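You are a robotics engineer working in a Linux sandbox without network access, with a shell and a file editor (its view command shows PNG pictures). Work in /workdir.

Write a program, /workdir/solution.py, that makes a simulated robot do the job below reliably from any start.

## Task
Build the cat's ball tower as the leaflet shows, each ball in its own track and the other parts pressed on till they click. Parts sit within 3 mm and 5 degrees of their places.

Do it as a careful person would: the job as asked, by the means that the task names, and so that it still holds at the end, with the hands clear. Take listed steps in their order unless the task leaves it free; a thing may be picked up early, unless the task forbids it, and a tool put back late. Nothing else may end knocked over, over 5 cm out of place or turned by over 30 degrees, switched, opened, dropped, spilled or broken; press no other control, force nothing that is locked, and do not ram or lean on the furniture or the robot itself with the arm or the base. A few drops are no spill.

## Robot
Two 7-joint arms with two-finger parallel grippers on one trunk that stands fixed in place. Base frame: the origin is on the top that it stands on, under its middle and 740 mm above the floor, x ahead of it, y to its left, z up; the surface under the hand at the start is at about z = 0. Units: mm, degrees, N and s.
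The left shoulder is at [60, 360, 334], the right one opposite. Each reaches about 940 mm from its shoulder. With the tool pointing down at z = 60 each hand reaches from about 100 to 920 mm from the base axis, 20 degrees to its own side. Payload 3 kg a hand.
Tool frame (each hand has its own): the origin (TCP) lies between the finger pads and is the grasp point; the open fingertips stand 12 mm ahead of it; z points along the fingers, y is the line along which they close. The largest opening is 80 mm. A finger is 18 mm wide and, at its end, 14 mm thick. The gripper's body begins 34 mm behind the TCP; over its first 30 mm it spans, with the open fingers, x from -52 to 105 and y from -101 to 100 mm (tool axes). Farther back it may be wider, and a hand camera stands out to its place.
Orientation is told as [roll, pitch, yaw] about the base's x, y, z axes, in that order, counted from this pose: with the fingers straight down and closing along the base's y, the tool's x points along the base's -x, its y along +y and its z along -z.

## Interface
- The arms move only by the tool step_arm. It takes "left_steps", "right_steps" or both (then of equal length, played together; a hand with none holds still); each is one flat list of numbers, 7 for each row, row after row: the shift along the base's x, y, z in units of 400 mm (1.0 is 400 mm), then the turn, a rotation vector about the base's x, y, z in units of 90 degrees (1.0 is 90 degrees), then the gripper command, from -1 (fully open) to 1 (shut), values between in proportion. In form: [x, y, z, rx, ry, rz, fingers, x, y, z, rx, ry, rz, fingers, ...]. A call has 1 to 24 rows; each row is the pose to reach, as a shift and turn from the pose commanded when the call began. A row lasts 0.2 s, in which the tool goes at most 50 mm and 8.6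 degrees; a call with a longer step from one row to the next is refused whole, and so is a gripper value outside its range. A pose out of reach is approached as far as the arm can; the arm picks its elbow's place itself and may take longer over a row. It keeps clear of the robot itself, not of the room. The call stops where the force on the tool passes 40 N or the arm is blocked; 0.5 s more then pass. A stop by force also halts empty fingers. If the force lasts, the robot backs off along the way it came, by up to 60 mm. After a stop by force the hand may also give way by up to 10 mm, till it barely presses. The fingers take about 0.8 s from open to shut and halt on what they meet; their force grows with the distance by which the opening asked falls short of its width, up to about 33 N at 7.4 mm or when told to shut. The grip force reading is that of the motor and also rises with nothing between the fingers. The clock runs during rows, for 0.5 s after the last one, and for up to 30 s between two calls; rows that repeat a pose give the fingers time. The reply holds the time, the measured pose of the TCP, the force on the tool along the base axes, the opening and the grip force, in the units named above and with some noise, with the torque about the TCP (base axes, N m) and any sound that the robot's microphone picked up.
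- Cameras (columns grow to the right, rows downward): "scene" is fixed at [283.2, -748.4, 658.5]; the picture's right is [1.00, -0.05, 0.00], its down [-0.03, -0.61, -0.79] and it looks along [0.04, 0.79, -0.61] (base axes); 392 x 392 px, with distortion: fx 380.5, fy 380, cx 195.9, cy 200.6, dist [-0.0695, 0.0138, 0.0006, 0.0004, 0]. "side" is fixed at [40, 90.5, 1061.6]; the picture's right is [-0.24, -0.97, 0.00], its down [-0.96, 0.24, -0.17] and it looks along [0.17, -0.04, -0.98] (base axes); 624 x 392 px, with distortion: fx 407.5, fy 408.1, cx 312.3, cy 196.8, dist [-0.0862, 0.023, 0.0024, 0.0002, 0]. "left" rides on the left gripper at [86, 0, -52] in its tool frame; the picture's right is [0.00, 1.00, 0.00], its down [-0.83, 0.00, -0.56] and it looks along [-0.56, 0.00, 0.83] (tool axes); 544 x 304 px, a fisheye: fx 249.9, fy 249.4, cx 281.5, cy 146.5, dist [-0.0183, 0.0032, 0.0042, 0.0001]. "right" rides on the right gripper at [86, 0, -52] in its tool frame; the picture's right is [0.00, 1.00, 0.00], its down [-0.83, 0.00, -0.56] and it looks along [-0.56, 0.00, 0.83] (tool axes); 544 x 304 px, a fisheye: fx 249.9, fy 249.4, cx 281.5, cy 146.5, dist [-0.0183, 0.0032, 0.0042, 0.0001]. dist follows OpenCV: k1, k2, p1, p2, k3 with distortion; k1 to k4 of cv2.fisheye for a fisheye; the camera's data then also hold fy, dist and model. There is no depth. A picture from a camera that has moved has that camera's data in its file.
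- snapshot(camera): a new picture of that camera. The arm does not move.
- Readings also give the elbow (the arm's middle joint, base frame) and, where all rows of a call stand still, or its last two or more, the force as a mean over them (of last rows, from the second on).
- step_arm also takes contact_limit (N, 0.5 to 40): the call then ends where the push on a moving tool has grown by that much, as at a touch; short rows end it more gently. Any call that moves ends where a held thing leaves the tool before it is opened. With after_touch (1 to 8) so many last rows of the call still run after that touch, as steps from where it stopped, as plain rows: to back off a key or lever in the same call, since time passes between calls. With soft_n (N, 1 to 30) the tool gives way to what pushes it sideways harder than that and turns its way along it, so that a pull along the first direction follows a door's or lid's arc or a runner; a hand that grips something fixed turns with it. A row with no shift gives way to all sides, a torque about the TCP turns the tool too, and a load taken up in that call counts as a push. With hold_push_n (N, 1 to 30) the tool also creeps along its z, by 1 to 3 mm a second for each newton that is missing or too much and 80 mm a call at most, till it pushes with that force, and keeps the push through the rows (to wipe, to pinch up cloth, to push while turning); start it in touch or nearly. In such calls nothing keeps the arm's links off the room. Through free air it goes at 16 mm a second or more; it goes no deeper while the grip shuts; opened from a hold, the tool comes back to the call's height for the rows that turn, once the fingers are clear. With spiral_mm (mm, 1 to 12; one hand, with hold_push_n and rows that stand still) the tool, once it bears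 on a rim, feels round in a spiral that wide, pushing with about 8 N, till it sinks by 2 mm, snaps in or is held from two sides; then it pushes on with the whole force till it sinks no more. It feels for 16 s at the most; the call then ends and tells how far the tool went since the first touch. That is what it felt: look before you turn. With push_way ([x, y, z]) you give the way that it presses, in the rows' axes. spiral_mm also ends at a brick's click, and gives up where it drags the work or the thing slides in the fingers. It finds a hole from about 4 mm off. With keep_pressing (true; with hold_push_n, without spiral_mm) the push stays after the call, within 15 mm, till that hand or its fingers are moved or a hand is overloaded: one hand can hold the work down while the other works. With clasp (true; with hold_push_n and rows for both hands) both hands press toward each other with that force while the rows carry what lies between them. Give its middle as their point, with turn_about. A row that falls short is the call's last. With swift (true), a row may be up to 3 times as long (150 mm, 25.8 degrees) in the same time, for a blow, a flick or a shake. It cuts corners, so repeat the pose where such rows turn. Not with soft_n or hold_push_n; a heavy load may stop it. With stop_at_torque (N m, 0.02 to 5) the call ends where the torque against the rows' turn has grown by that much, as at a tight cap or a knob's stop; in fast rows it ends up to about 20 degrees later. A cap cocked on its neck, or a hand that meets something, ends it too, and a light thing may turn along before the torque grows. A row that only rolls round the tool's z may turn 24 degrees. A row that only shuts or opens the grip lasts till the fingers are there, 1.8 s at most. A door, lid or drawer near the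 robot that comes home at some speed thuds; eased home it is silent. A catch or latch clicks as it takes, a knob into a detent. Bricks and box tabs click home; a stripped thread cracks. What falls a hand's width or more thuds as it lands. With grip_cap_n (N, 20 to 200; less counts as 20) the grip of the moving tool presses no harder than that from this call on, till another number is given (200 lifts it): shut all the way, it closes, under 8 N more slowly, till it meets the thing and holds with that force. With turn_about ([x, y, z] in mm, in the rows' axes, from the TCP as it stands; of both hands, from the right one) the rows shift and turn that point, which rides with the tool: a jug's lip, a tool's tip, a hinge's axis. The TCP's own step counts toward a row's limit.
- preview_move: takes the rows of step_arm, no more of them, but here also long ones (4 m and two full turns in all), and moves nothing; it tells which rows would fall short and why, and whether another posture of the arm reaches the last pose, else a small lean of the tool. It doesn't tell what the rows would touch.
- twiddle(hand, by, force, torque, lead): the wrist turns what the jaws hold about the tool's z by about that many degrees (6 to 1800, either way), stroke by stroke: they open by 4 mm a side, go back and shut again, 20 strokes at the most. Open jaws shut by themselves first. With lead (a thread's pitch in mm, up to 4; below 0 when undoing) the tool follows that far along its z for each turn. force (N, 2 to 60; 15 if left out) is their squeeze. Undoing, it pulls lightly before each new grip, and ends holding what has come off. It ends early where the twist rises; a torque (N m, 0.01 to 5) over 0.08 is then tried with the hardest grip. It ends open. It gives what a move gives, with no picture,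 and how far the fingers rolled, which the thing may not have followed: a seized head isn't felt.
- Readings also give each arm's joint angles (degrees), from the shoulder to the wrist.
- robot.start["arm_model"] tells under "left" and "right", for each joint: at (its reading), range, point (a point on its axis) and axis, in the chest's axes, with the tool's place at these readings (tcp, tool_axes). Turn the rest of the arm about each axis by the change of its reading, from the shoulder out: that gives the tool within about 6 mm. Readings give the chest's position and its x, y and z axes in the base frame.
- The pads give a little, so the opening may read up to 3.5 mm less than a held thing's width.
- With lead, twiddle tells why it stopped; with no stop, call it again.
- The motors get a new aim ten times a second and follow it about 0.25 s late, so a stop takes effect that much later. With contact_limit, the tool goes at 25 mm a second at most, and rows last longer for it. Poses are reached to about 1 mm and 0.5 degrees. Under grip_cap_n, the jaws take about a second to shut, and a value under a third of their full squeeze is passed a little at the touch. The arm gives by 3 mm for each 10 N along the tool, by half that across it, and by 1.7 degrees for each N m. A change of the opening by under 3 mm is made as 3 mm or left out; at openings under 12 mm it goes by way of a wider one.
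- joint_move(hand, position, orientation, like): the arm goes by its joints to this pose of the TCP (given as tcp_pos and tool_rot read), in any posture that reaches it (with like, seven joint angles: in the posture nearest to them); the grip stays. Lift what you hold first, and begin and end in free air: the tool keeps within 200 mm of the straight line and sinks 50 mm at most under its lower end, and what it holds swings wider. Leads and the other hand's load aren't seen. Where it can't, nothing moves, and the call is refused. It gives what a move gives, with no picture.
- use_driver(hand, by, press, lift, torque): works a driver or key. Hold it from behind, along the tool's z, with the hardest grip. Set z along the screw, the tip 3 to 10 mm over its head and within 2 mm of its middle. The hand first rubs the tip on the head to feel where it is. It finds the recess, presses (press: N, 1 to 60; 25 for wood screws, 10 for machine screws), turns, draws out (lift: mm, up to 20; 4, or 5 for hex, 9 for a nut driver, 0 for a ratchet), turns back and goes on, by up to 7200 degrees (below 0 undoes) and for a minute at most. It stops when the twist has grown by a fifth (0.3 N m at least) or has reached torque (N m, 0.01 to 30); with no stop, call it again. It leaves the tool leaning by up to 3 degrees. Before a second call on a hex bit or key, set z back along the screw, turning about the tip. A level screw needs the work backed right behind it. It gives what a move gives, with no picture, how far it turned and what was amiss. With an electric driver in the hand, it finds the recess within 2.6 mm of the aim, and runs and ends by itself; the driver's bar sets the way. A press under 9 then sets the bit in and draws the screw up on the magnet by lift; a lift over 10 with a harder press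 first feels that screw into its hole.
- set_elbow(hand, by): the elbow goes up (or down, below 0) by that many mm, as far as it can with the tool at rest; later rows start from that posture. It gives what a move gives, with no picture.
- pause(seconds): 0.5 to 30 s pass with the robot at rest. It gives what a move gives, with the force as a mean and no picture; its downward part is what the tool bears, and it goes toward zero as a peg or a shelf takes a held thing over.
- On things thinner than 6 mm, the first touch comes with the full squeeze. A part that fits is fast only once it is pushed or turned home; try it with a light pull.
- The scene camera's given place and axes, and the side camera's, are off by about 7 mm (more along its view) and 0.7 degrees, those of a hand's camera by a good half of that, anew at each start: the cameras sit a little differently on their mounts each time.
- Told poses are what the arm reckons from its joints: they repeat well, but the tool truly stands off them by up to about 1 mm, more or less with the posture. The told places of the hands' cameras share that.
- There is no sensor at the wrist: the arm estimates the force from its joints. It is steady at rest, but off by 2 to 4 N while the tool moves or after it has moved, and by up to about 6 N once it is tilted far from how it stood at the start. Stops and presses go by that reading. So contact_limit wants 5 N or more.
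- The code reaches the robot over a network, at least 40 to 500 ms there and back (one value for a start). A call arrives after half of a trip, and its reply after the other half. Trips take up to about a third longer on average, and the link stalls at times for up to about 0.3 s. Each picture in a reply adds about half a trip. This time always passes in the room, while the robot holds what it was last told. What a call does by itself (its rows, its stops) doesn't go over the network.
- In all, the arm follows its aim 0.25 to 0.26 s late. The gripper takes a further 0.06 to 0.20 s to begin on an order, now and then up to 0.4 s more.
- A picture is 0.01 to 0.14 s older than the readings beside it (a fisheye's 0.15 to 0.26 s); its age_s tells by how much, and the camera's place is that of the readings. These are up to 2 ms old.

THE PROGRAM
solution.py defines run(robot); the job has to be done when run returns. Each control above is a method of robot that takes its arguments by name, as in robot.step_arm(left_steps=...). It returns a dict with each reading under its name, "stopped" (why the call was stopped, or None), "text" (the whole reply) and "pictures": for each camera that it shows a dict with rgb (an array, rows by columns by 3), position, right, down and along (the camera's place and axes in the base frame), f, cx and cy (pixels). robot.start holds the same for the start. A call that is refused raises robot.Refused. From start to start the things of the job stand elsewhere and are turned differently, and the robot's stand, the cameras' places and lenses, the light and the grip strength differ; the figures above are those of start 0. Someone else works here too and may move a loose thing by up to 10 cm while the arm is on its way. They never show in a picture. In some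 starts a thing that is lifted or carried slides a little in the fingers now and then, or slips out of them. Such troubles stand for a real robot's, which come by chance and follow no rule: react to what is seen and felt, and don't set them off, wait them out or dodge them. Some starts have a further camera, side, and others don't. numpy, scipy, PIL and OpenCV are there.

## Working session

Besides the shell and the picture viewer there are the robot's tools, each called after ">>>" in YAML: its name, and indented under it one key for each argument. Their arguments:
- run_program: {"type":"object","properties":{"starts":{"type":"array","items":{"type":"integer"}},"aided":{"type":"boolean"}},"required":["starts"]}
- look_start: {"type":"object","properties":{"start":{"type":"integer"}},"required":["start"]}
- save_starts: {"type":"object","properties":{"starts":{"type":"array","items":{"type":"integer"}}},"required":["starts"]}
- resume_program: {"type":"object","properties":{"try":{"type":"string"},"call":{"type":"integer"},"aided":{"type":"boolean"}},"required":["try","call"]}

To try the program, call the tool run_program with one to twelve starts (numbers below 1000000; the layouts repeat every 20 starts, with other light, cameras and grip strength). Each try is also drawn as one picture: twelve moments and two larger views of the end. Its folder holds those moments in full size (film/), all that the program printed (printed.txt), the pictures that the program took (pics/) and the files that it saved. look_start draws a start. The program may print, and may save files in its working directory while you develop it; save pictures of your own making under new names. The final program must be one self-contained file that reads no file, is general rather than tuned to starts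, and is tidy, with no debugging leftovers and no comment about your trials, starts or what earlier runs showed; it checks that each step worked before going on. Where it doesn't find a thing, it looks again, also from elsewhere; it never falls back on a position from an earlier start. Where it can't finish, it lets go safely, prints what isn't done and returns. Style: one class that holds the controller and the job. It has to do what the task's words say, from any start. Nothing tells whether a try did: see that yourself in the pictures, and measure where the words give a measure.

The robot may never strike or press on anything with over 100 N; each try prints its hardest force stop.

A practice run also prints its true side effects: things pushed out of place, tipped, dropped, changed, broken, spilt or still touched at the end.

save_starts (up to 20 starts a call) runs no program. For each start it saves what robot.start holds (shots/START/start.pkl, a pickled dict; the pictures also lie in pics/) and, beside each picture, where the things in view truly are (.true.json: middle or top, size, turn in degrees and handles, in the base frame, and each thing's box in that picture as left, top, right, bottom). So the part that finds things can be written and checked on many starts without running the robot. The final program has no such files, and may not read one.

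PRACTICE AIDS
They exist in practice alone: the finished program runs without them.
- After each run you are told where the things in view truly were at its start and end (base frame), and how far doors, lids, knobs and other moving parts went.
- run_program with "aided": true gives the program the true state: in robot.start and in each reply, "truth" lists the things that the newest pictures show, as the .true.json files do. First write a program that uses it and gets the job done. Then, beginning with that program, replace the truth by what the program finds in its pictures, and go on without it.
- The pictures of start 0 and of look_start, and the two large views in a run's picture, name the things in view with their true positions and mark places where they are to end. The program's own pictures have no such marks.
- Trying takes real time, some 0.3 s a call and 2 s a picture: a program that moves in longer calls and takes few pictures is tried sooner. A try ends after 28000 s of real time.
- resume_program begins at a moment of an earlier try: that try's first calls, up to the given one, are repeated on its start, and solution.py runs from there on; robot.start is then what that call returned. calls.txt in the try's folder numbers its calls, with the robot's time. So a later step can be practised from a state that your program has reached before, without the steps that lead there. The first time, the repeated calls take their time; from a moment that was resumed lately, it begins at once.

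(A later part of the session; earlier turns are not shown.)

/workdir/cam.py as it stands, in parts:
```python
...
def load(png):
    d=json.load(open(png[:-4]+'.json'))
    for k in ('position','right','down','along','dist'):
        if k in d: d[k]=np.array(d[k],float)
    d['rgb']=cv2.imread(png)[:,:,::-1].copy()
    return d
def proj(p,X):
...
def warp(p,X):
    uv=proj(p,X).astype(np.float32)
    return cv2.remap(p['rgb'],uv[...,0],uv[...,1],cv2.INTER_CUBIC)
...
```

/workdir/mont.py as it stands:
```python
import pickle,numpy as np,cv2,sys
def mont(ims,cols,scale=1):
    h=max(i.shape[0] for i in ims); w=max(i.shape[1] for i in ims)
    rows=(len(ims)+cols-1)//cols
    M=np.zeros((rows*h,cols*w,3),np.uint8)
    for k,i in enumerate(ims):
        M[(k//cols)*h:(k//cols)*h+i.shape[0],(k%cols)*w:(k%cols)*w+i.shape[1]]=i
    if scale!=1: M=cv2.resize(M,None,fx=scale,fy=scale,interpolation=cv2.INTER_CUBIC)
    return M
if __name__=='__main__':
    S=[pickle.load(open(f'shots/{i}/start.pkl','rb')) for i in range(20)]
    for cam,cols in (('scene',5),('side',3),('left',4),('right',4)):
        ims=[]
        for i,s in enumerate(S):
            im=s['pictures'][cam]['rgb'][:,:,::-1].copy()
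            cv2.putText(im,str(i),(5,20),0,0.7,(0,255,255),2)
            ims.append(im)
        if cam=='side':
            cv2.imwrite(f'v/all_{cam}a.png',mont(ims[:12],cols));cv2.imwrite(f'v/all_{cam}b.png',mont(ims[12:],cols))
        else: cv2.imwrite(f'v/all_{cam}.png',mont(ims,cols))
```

View /workdir/v/a.png

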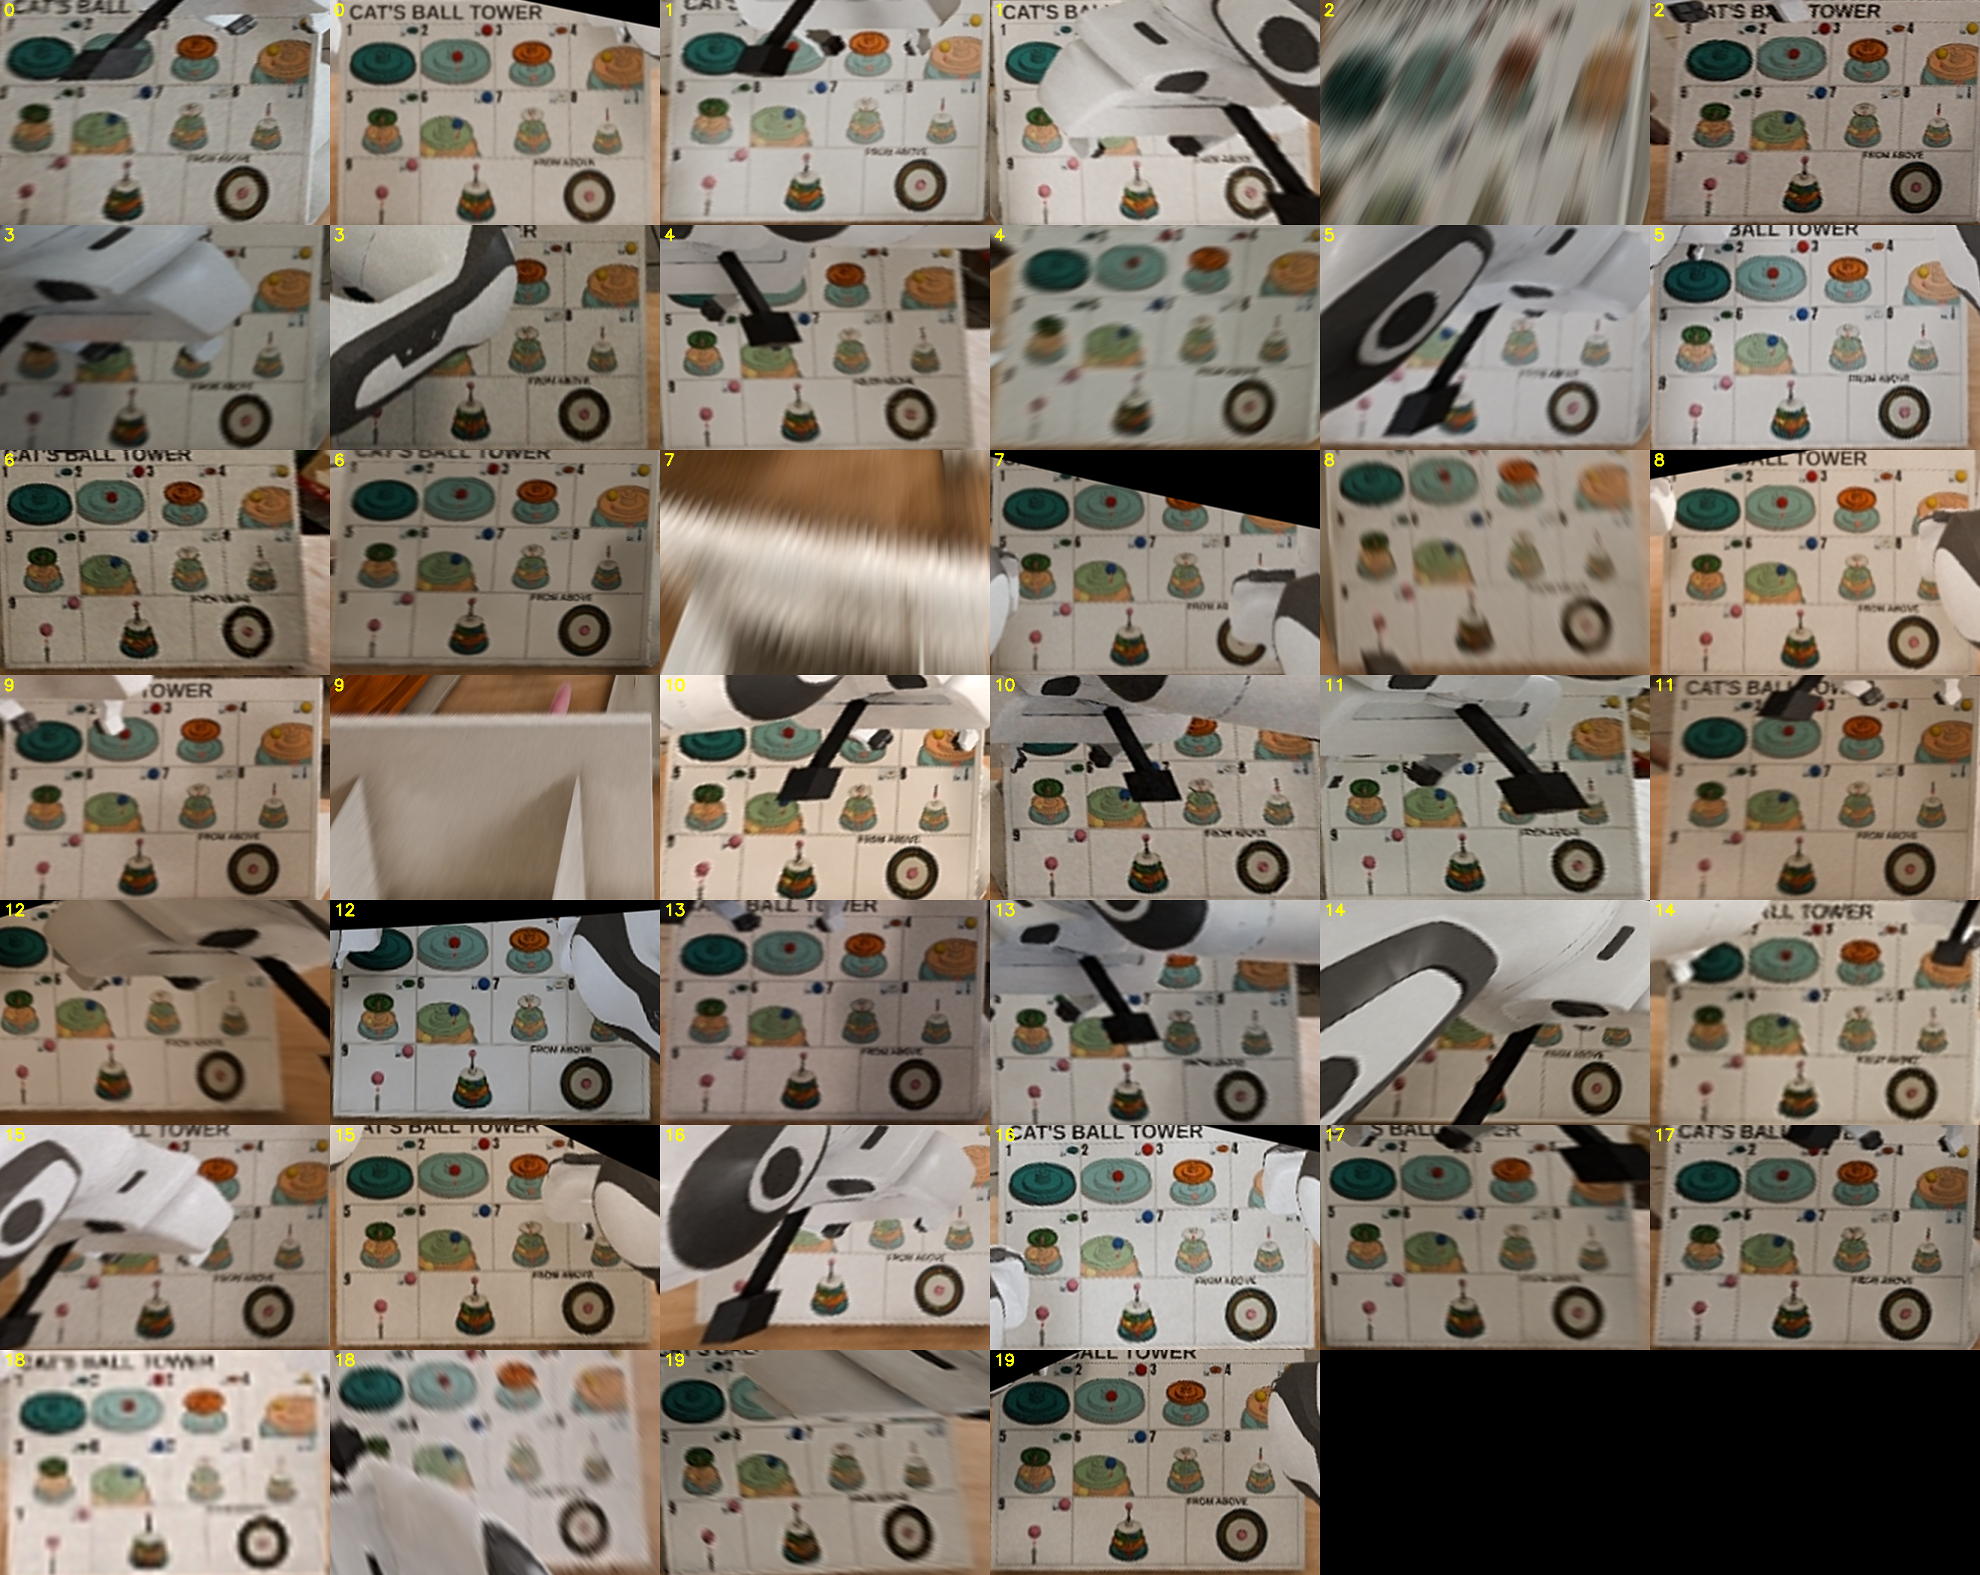

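>>> run_program:
  starts: [7]
  aided: true

```text
start 7: the program ran to its end; ended at 38 s after 30 calls; force stops 0; side effects: none; picture: runs/003_start7/film.png
truly, at the start (base frame, mm): cat tower base middle [370.0, 10.0, 34.0], turned -90.0 degrees; track ball middle [289.0, 280.0, 22.0], turned -91.0 degrees; track ball middle [287.0, 205.0, 22.0], turned -91.0 degrees; track ball middle [290.0, 355.0, 22.0], turned -91.0 degrees; middle ball track middle [444.0, 287.0, 32.0], turned -91.0 degrees; upper ball track middle [466.0, -361.0, 32.0], turned -92.0 degrees; tower roof middle [320.0, -269.0, 22.0], turned -92.0 degrees; spring stalk middle [301.0, -401.0, 58.0], turned -92.0 degrees; felt pompom middle [463.0, -137.0, 17.0], turned -146.0 degrees; first cat tower tray middle [393.0, 268.0, 6.0], turned -91.0 degrees; second cat tower tray middle [399.0, -319.0, 9.0], turned -92.0 degrees; cat tower leaflet middle [684.0, -27.0, 133.0], turned -90.0 degrees; blue t-shirt middle [399.0, 555.0, 39.0], its own corners (two of the hem, then the upper outer ends) [[403.0, 478.0, 7.0], [372.0, 561.0, 2.0], [499.0, 575.0, 1.0], [327.0, 499.0, 3.0]], the middle of its top edge [474.0, 616.0, 7.0], 15% lying open
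truly, at the end (base frame, mm): cat tower base middle [370.0, 10.0, 34.0], turned -90.0 degrees; track ball middle [289.0, 280.0, 22.0], turned -91.0 degrees; track ball middle [287.0, 205.0, 22.0], turned -91.0 degrees; track ball middle [290.0, 355.0, 22.0], turned -91.0 degrees; middle ball track middle [444.0, 287.0, 32.0], turned -91.0 degrees; upper ball track middle [466.0, -361.0, 32.0], turned -92.0 degrees; tower roof middle [320.0, -269.0, 22.0], turned -92.0 degrees; spring stalk middle [301.0, -401.0, 58.0], turned -92.0 degrees; felt pompom middle [463.0, -137.0, 17.0], turned -146.0 degrees; first cat tower tray middle [393.0, 268.0, 6.0], turned -91.0 degrees; blue t-shirt middle [399.0, 555.0, 39.0], its own corners (two of the hem, then the upper outer ends) [[403.0, 478.0, 7.0], [372.0, 561.0, 2.0], [499.0, 575.0, 1.0], [327.0, 499.0, 3.0]], the middle of its top edge [474.0, 616.0, 7.0], 15% lying open; second cat tower tray middle [399.0, -319.0, 9.0], turned -92.0 degrees
look t 6.3 right [413.0, 8.9, 203.7] [-0.1, 34.1, -0.3] F [-2.5, 1.2, 2.7] T [-0.07, -0.34, -0.03] w 80.0 0.0 J [25.3, 18.6, 14.5, 113.3, 17.2, 76.3, 32.2]
look t 9.8 right [351.3, -21.9, 144.3] [-0.1, -5.8, 60.3] F [-2.7, -1.2, 3.5] T [0.25, -0.27, -0.12] w 80.0 0.0 J [28.4, 1.8, 20.6, 151.6, 1.2, 21.0, -12.4]
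look t 11.2 right [363.4, -25.2, 125.4] [-0.2, -17.9, 80.0] F [-2.1, 1.0, 0.8] T [0.02, -0.23, -0.08] w 80.0 0.0 J [18.6, 6.7, 32.9, 153.0, 41.4, 7.3, -69.7]
look t 16.3 right [509.1, -361.1, 141.0] [0.1, 34.4, -0.1] F [-5.3, 1.5, 2.2] T [-0.21, -0.59, 0.05] w 80.0 0.2 J [-16.2, 20.5, 16.6, 120.5, -5.0, 74.4, 4.2]
look t 18.1 right [447.8, -361.0, 130.7] [0.0, -5.8, -0.1] F [-0.9, -0.9, 0.3] T [0.23, -0.19, -0.04] w 80.0 0.1 J [-16.9, -3.9, 17.7, 162.2, 4.1, 15.7, -2.9]
look t 20.0 right [362.3, -268.3, 110.6] [-0.3, 34.1, -0.1] F [-3.2, -0.2, 1.9] T [0.18, -0.42, -0.02] w 80.0 0.0 J [-10.6, 6.2, 23.5, 148.5, 5.6, 59.3, 9.2]
look t 22.7 right [315.2, -260.9, 120.2] [0.2, -1.0, -60.1] F [-2.7, -1.8, 1.9] T [0.27, -0.2, -0.04] w 80.0 0.1 J [-29.3, -36.7, 72.4, 173.7, 64.1, 38.1, 40.9]
look t 25.6 right [321.6, -358.9, 199.0] [0.2, -0.8, -77.3] F [-2.1, 0.5, 1.7] T [0.12, -0.1, -0.05] w 80.0 0.0 J [-45.7, -67.0, 60.6, 173.8, 58.1, 69.4, 37.6]
look t 27.5 right [324.3, -359.8, 165.2] [0.1, -10.5, -120.5] F [-2.4, 0.6, 3.4] T [-0.04, -0.37, 0.04] w 80.0 0.0 J [-48.6, -60.7, 72.5, 171.3, 56.4, 62.4, 86.4]
look t 34.7 left [486.2, 287.6, 160.4] [0.1, 34.2, 0.0] F [-2.1, 1.4, 0.4] T [-0.07, -0.06, 0.24] w 80.0 0.0 J [-3.6, 15.3, 11.7, 124.3, 1.8, 74.6, 7.6]
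look t 36.5 left [425.6, 286.2, 130.6] [0.1, -5.7, 0.1] F [-1.5, 1.3, 0.8] T [0.0, -0.19, 0.05] w 80.0 0.0 J [-2.2, -6.0, 14.5, 164.7, 0.5, 15.5, 12.0]
look t 38.4 left [331.7, 280.0, 120.6] [0.0, 33.9, 0.1] F [-0.6, 0.8, -0.6] T [0.14, -0.18, 0.15] w 80.0 0.1 J [0.2, -0.4, 12.4, 154.5, 8.3, 59.4, 6.3]
```

```bash
cd /workdir; cat > pv.py <<'E'
from mont import *
import glob,sys
# usage: pv.py run out idxs cols scale
run,out=sys.argv[1:3]
fs=sorted(glob.glob(f'runs/{run}*/pics/*.png'))
fs=[f for f in fs if '/000_' not in f]
sel=eval(sys.argv[3]) if len(sys.argv)>3 and sys.argv[3] else range(len(fs))
cols=int(sys.argv[4]) if len(sys.argv)>4 else 3
sc=float(sys.argv[5]) if len(sys.argv)>5 else 1
ims=[]
for i in sel:
    f=fs[i]; im=cv2.imread(f)
    if 'left' in f or 'right' in f: im=cv2.rotate(im,cv2.ROTATE_180)
    cv2.putText(im,f'{i} '+f.split('/')[-1][:-4],(5,15),0,0.45,(0,255,255),1); ims.append(im)
cv2.imwrite(f'v/{out}.png',mont(ims,cols,sc)); print(len(fs))
E
python3 pv.py 003 a "range(6)" 2 1.7; python3 pv.py 003 b "range(6,12)" 2 1.7
```

```text
12
12
```

View /workdir/v/a.png

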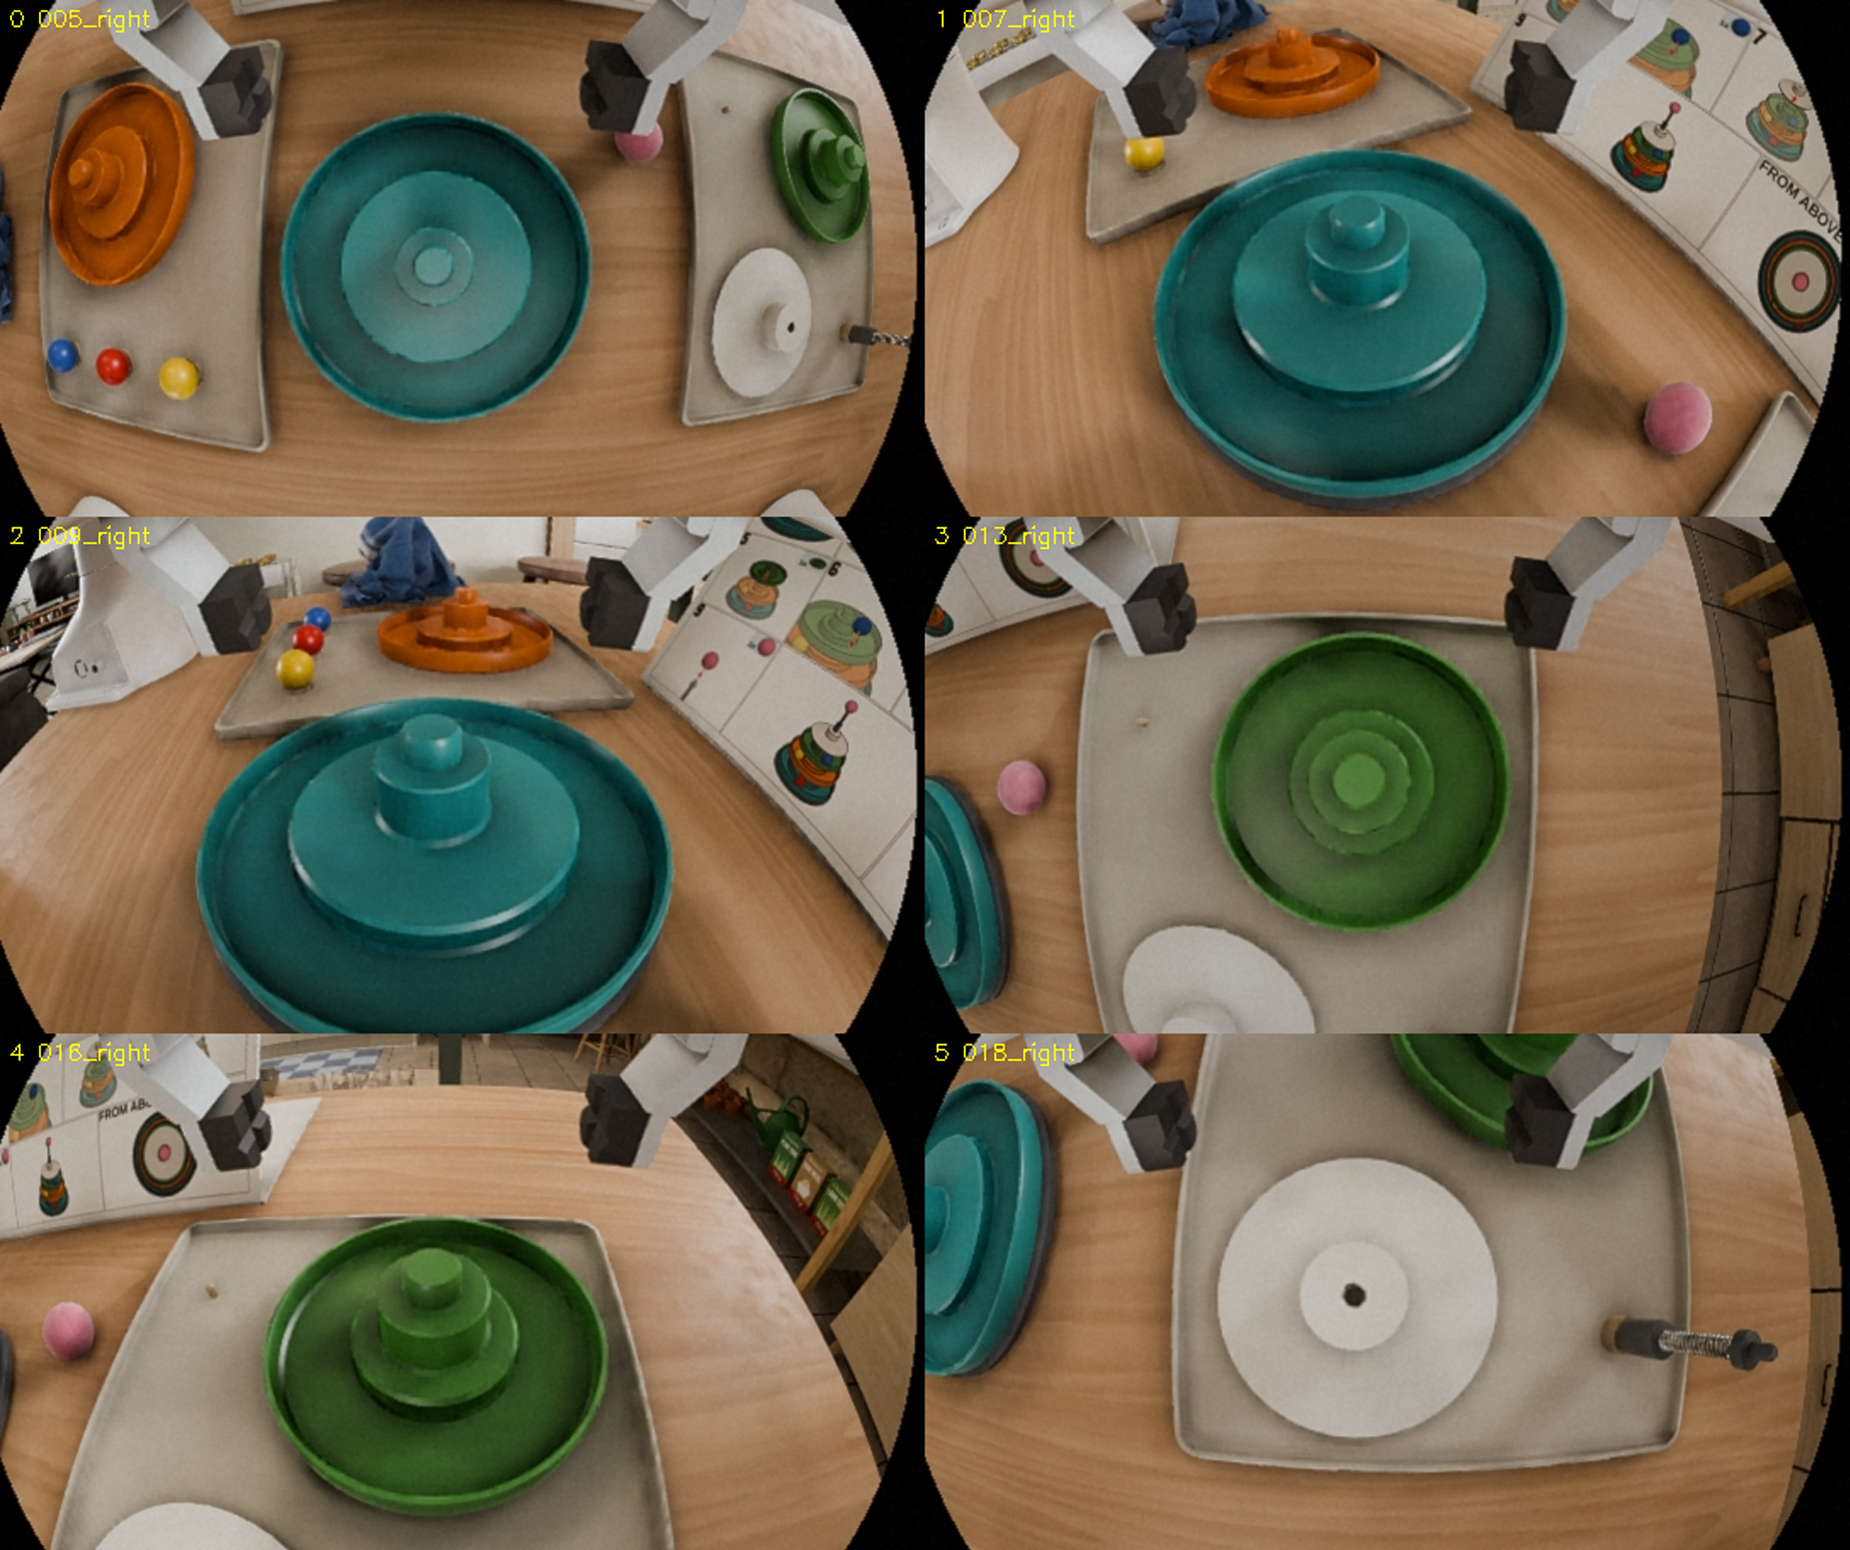

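View /workdir/v/b.png

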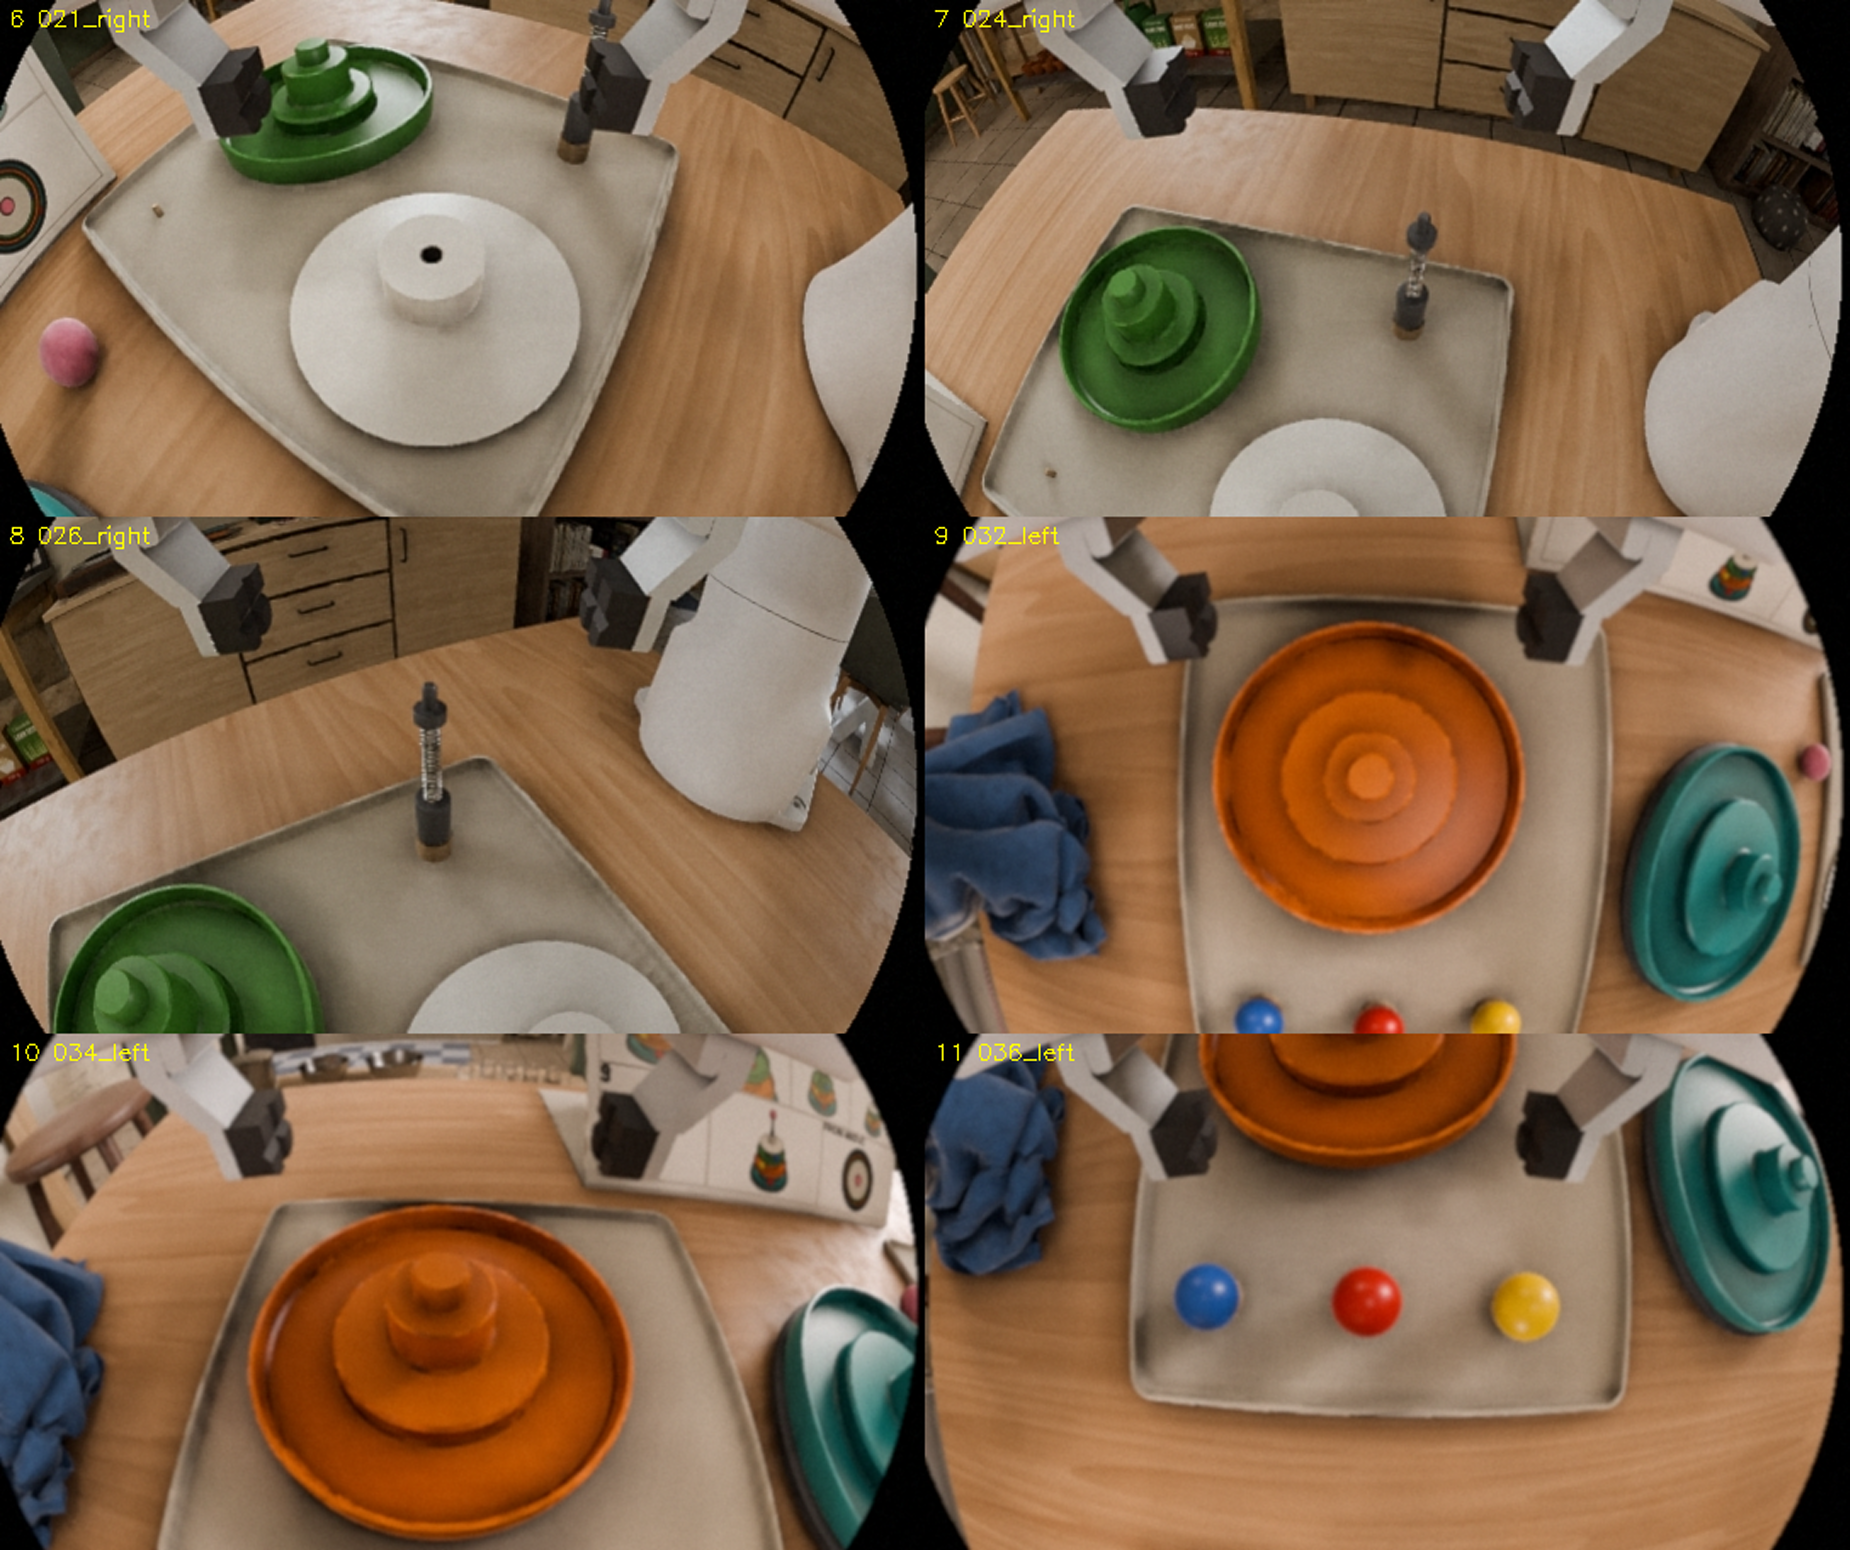

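```bash
cd /workdir; cat > prof.py <<'E'
from cam import *
from mont import mont
import sys
fs=[f for f in sorted(glob.glob('runs/003_start7/pics/*.png')) if '/000_' not in f]
P=[load(f) for f in fs]
def side(p,c,R,Z,s=5):
    d=np.array([c[0],c[1],0])-p['position']; d[2]=0; d/=np.linalg.norm(d); u=np.array([d[1],-d[0],0])
    U,V=np.meshgrid(np.arange(-R,R,1/s),np.arange(Z[1],Z[0],-1/s))
    X=np.array([c[0],c[1],0])+U[...,None]*u+V[...,None]*np.array([0,0,1.])
    im=warp(p,X)[:,:,::-1].copy()
    for z in range(Z[0],Z[1],10):
        y=int((Z[1]-z)*s); cv2.line(im,(0,y),(25,y),(0,255,255),1); cv2.putText(im,str(z),(27,y+4),0,0.4,(0,255,255),1)
    for x in range(-R,R,10):
        xx=int((x+R)*s); cv2.line(im,(xx,0),(xx,15),(0,255,255),1)
    return im
if __name__=='__main__':
    cv2.imwrite('v/a.png',mont([side(P[i],(301,-401),30,(-10,130),7) for i in (5,6,7,8)],4))
E
python3 prof.py
```

```text
(no output)
```

View /workdir/v/a.png

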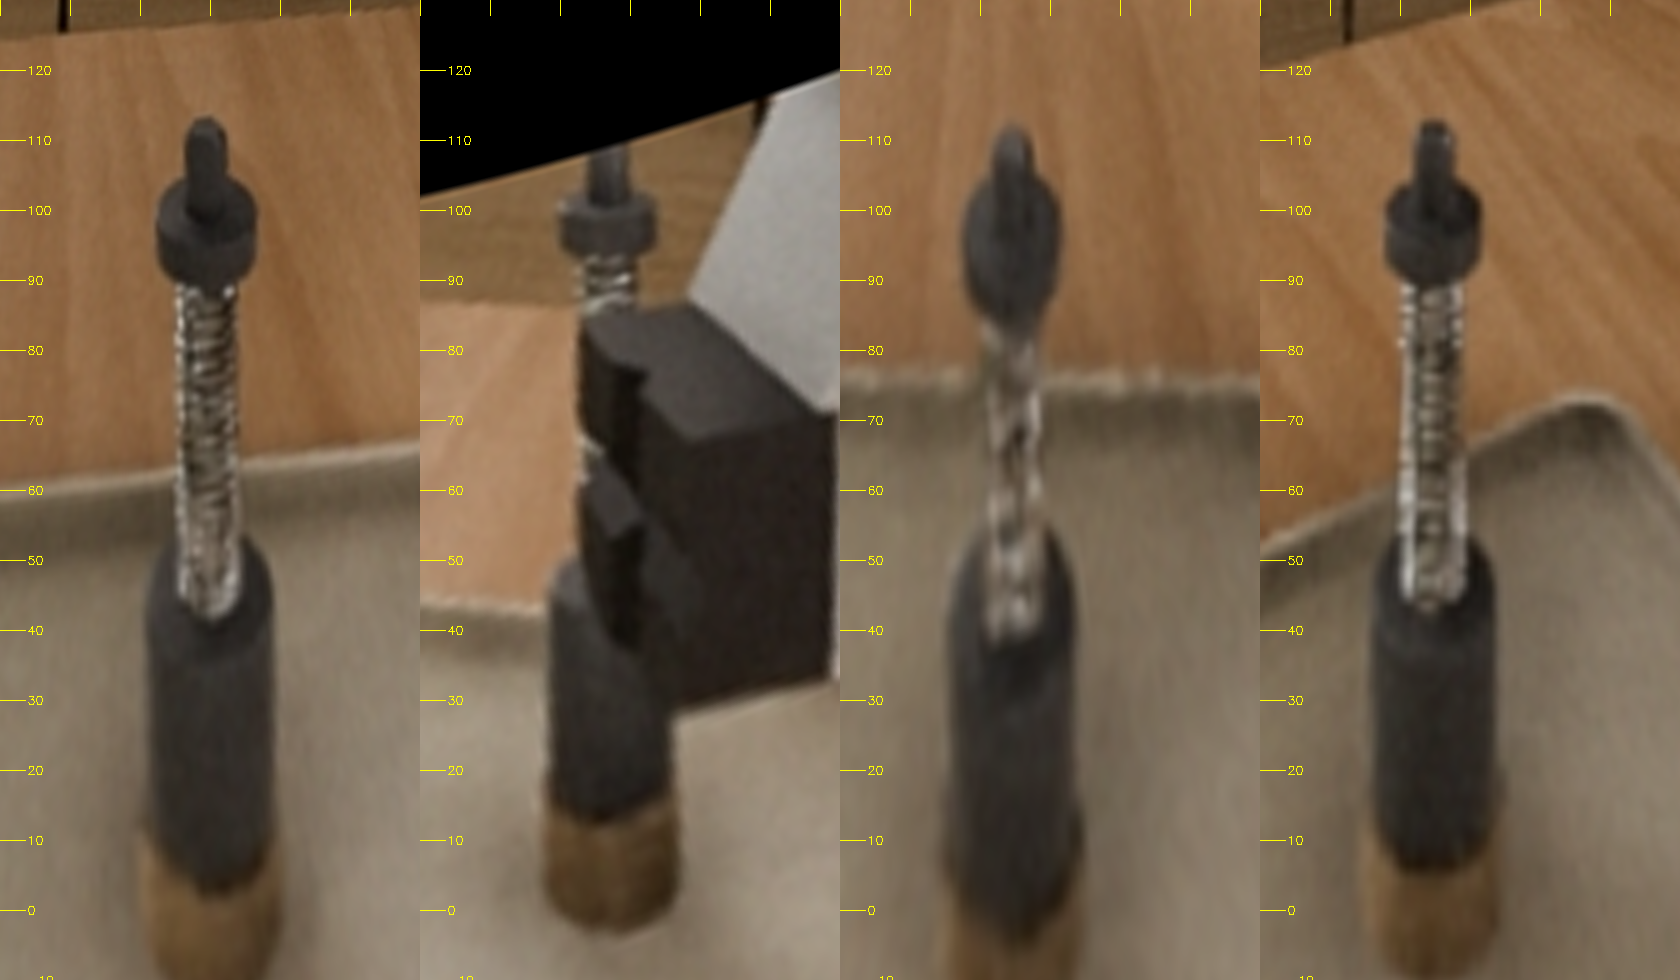

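```bash
cd /workdir; cat > fitdev.py <<'E'
from cam import *
from mont import mont
from scipy.optimize import least_squares
from scipy.spatial.transform import Rotation as Rot
from scipy.ndimage import map_coordinates, gaussian_filter1d
fs=[f for f in sorted(glob.glob('runs/003_start7/pics/*.png')) if '/000_' not in f]
P=[load(f) for f in fs]
for p,f in zip(P,fs): p['hand']='left' if 'left' in f else 'right'
def adj(p,d):
    Rm=np.stack([p['right'],p['down'],p['along']],1)
    q=dict(p); q['position']=p['position']+Rm@d[:3]
    R2=Rm@Rot.from_rotvec(d[3:6],degrees=True).as_matrix()
    q['right'],q['down'],q['along']=R2.T
    return q
def circ(c,r,z,a): return np.stack([c[0]+r*np.cos(a),c[1]+r*np.sin(a),0*a+z],-1)
def draw(p,c,cs,s=4,box=None):
    im=cv2.resize(p['rgb'][:,:,::-1],None,fx=s,fy=s,interpolation=cv2.INTER_CUBIC)
    al=[]
    for r,z in cs:
        uv=(proj(p,circ(c,r,z,np.linspace(0,2*np.pi,int(20+r),endpoint=False)))+0.5)*s-0.5; al.append(uv)
        for u in uv: cv2.circle(im,(int(round(u[0])),int(round(u[1]))),1,(255,0,255),-1)
    al=np.concatenate(al); x0,y0=np.maximum(al.min(0)-30,0).astype(int); x1,y1=(al.max(0)+30).astype(int)
    return cv2.rotate(im[y0:y1,x0:x1],cv2.ROTATE_180)
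def tri(views,uvs):
    f=lambda X:np.concatenate([proj(P[i],X)-uv for i,uv in zip(views,uvs)])
    return least_squares(f,[300,0,0]).x
if __name__=='__main__':
    cs=[(104,30),(100,30),(60,26),(22,54),(22,26),(10,68),(104,0),(100,12)]
    cv2.imwrite('v/a.png',mont([draw(P[i],(370,10),cs,3) for i in (0,1,2)]+[draw(P[4],(466,-361),[(76,22),(72,22),(36,18),(22,46),(22,18),(10,60),(76,4)],4)],2))
E
python3 fitdev.py
```

```text
(no output)
```

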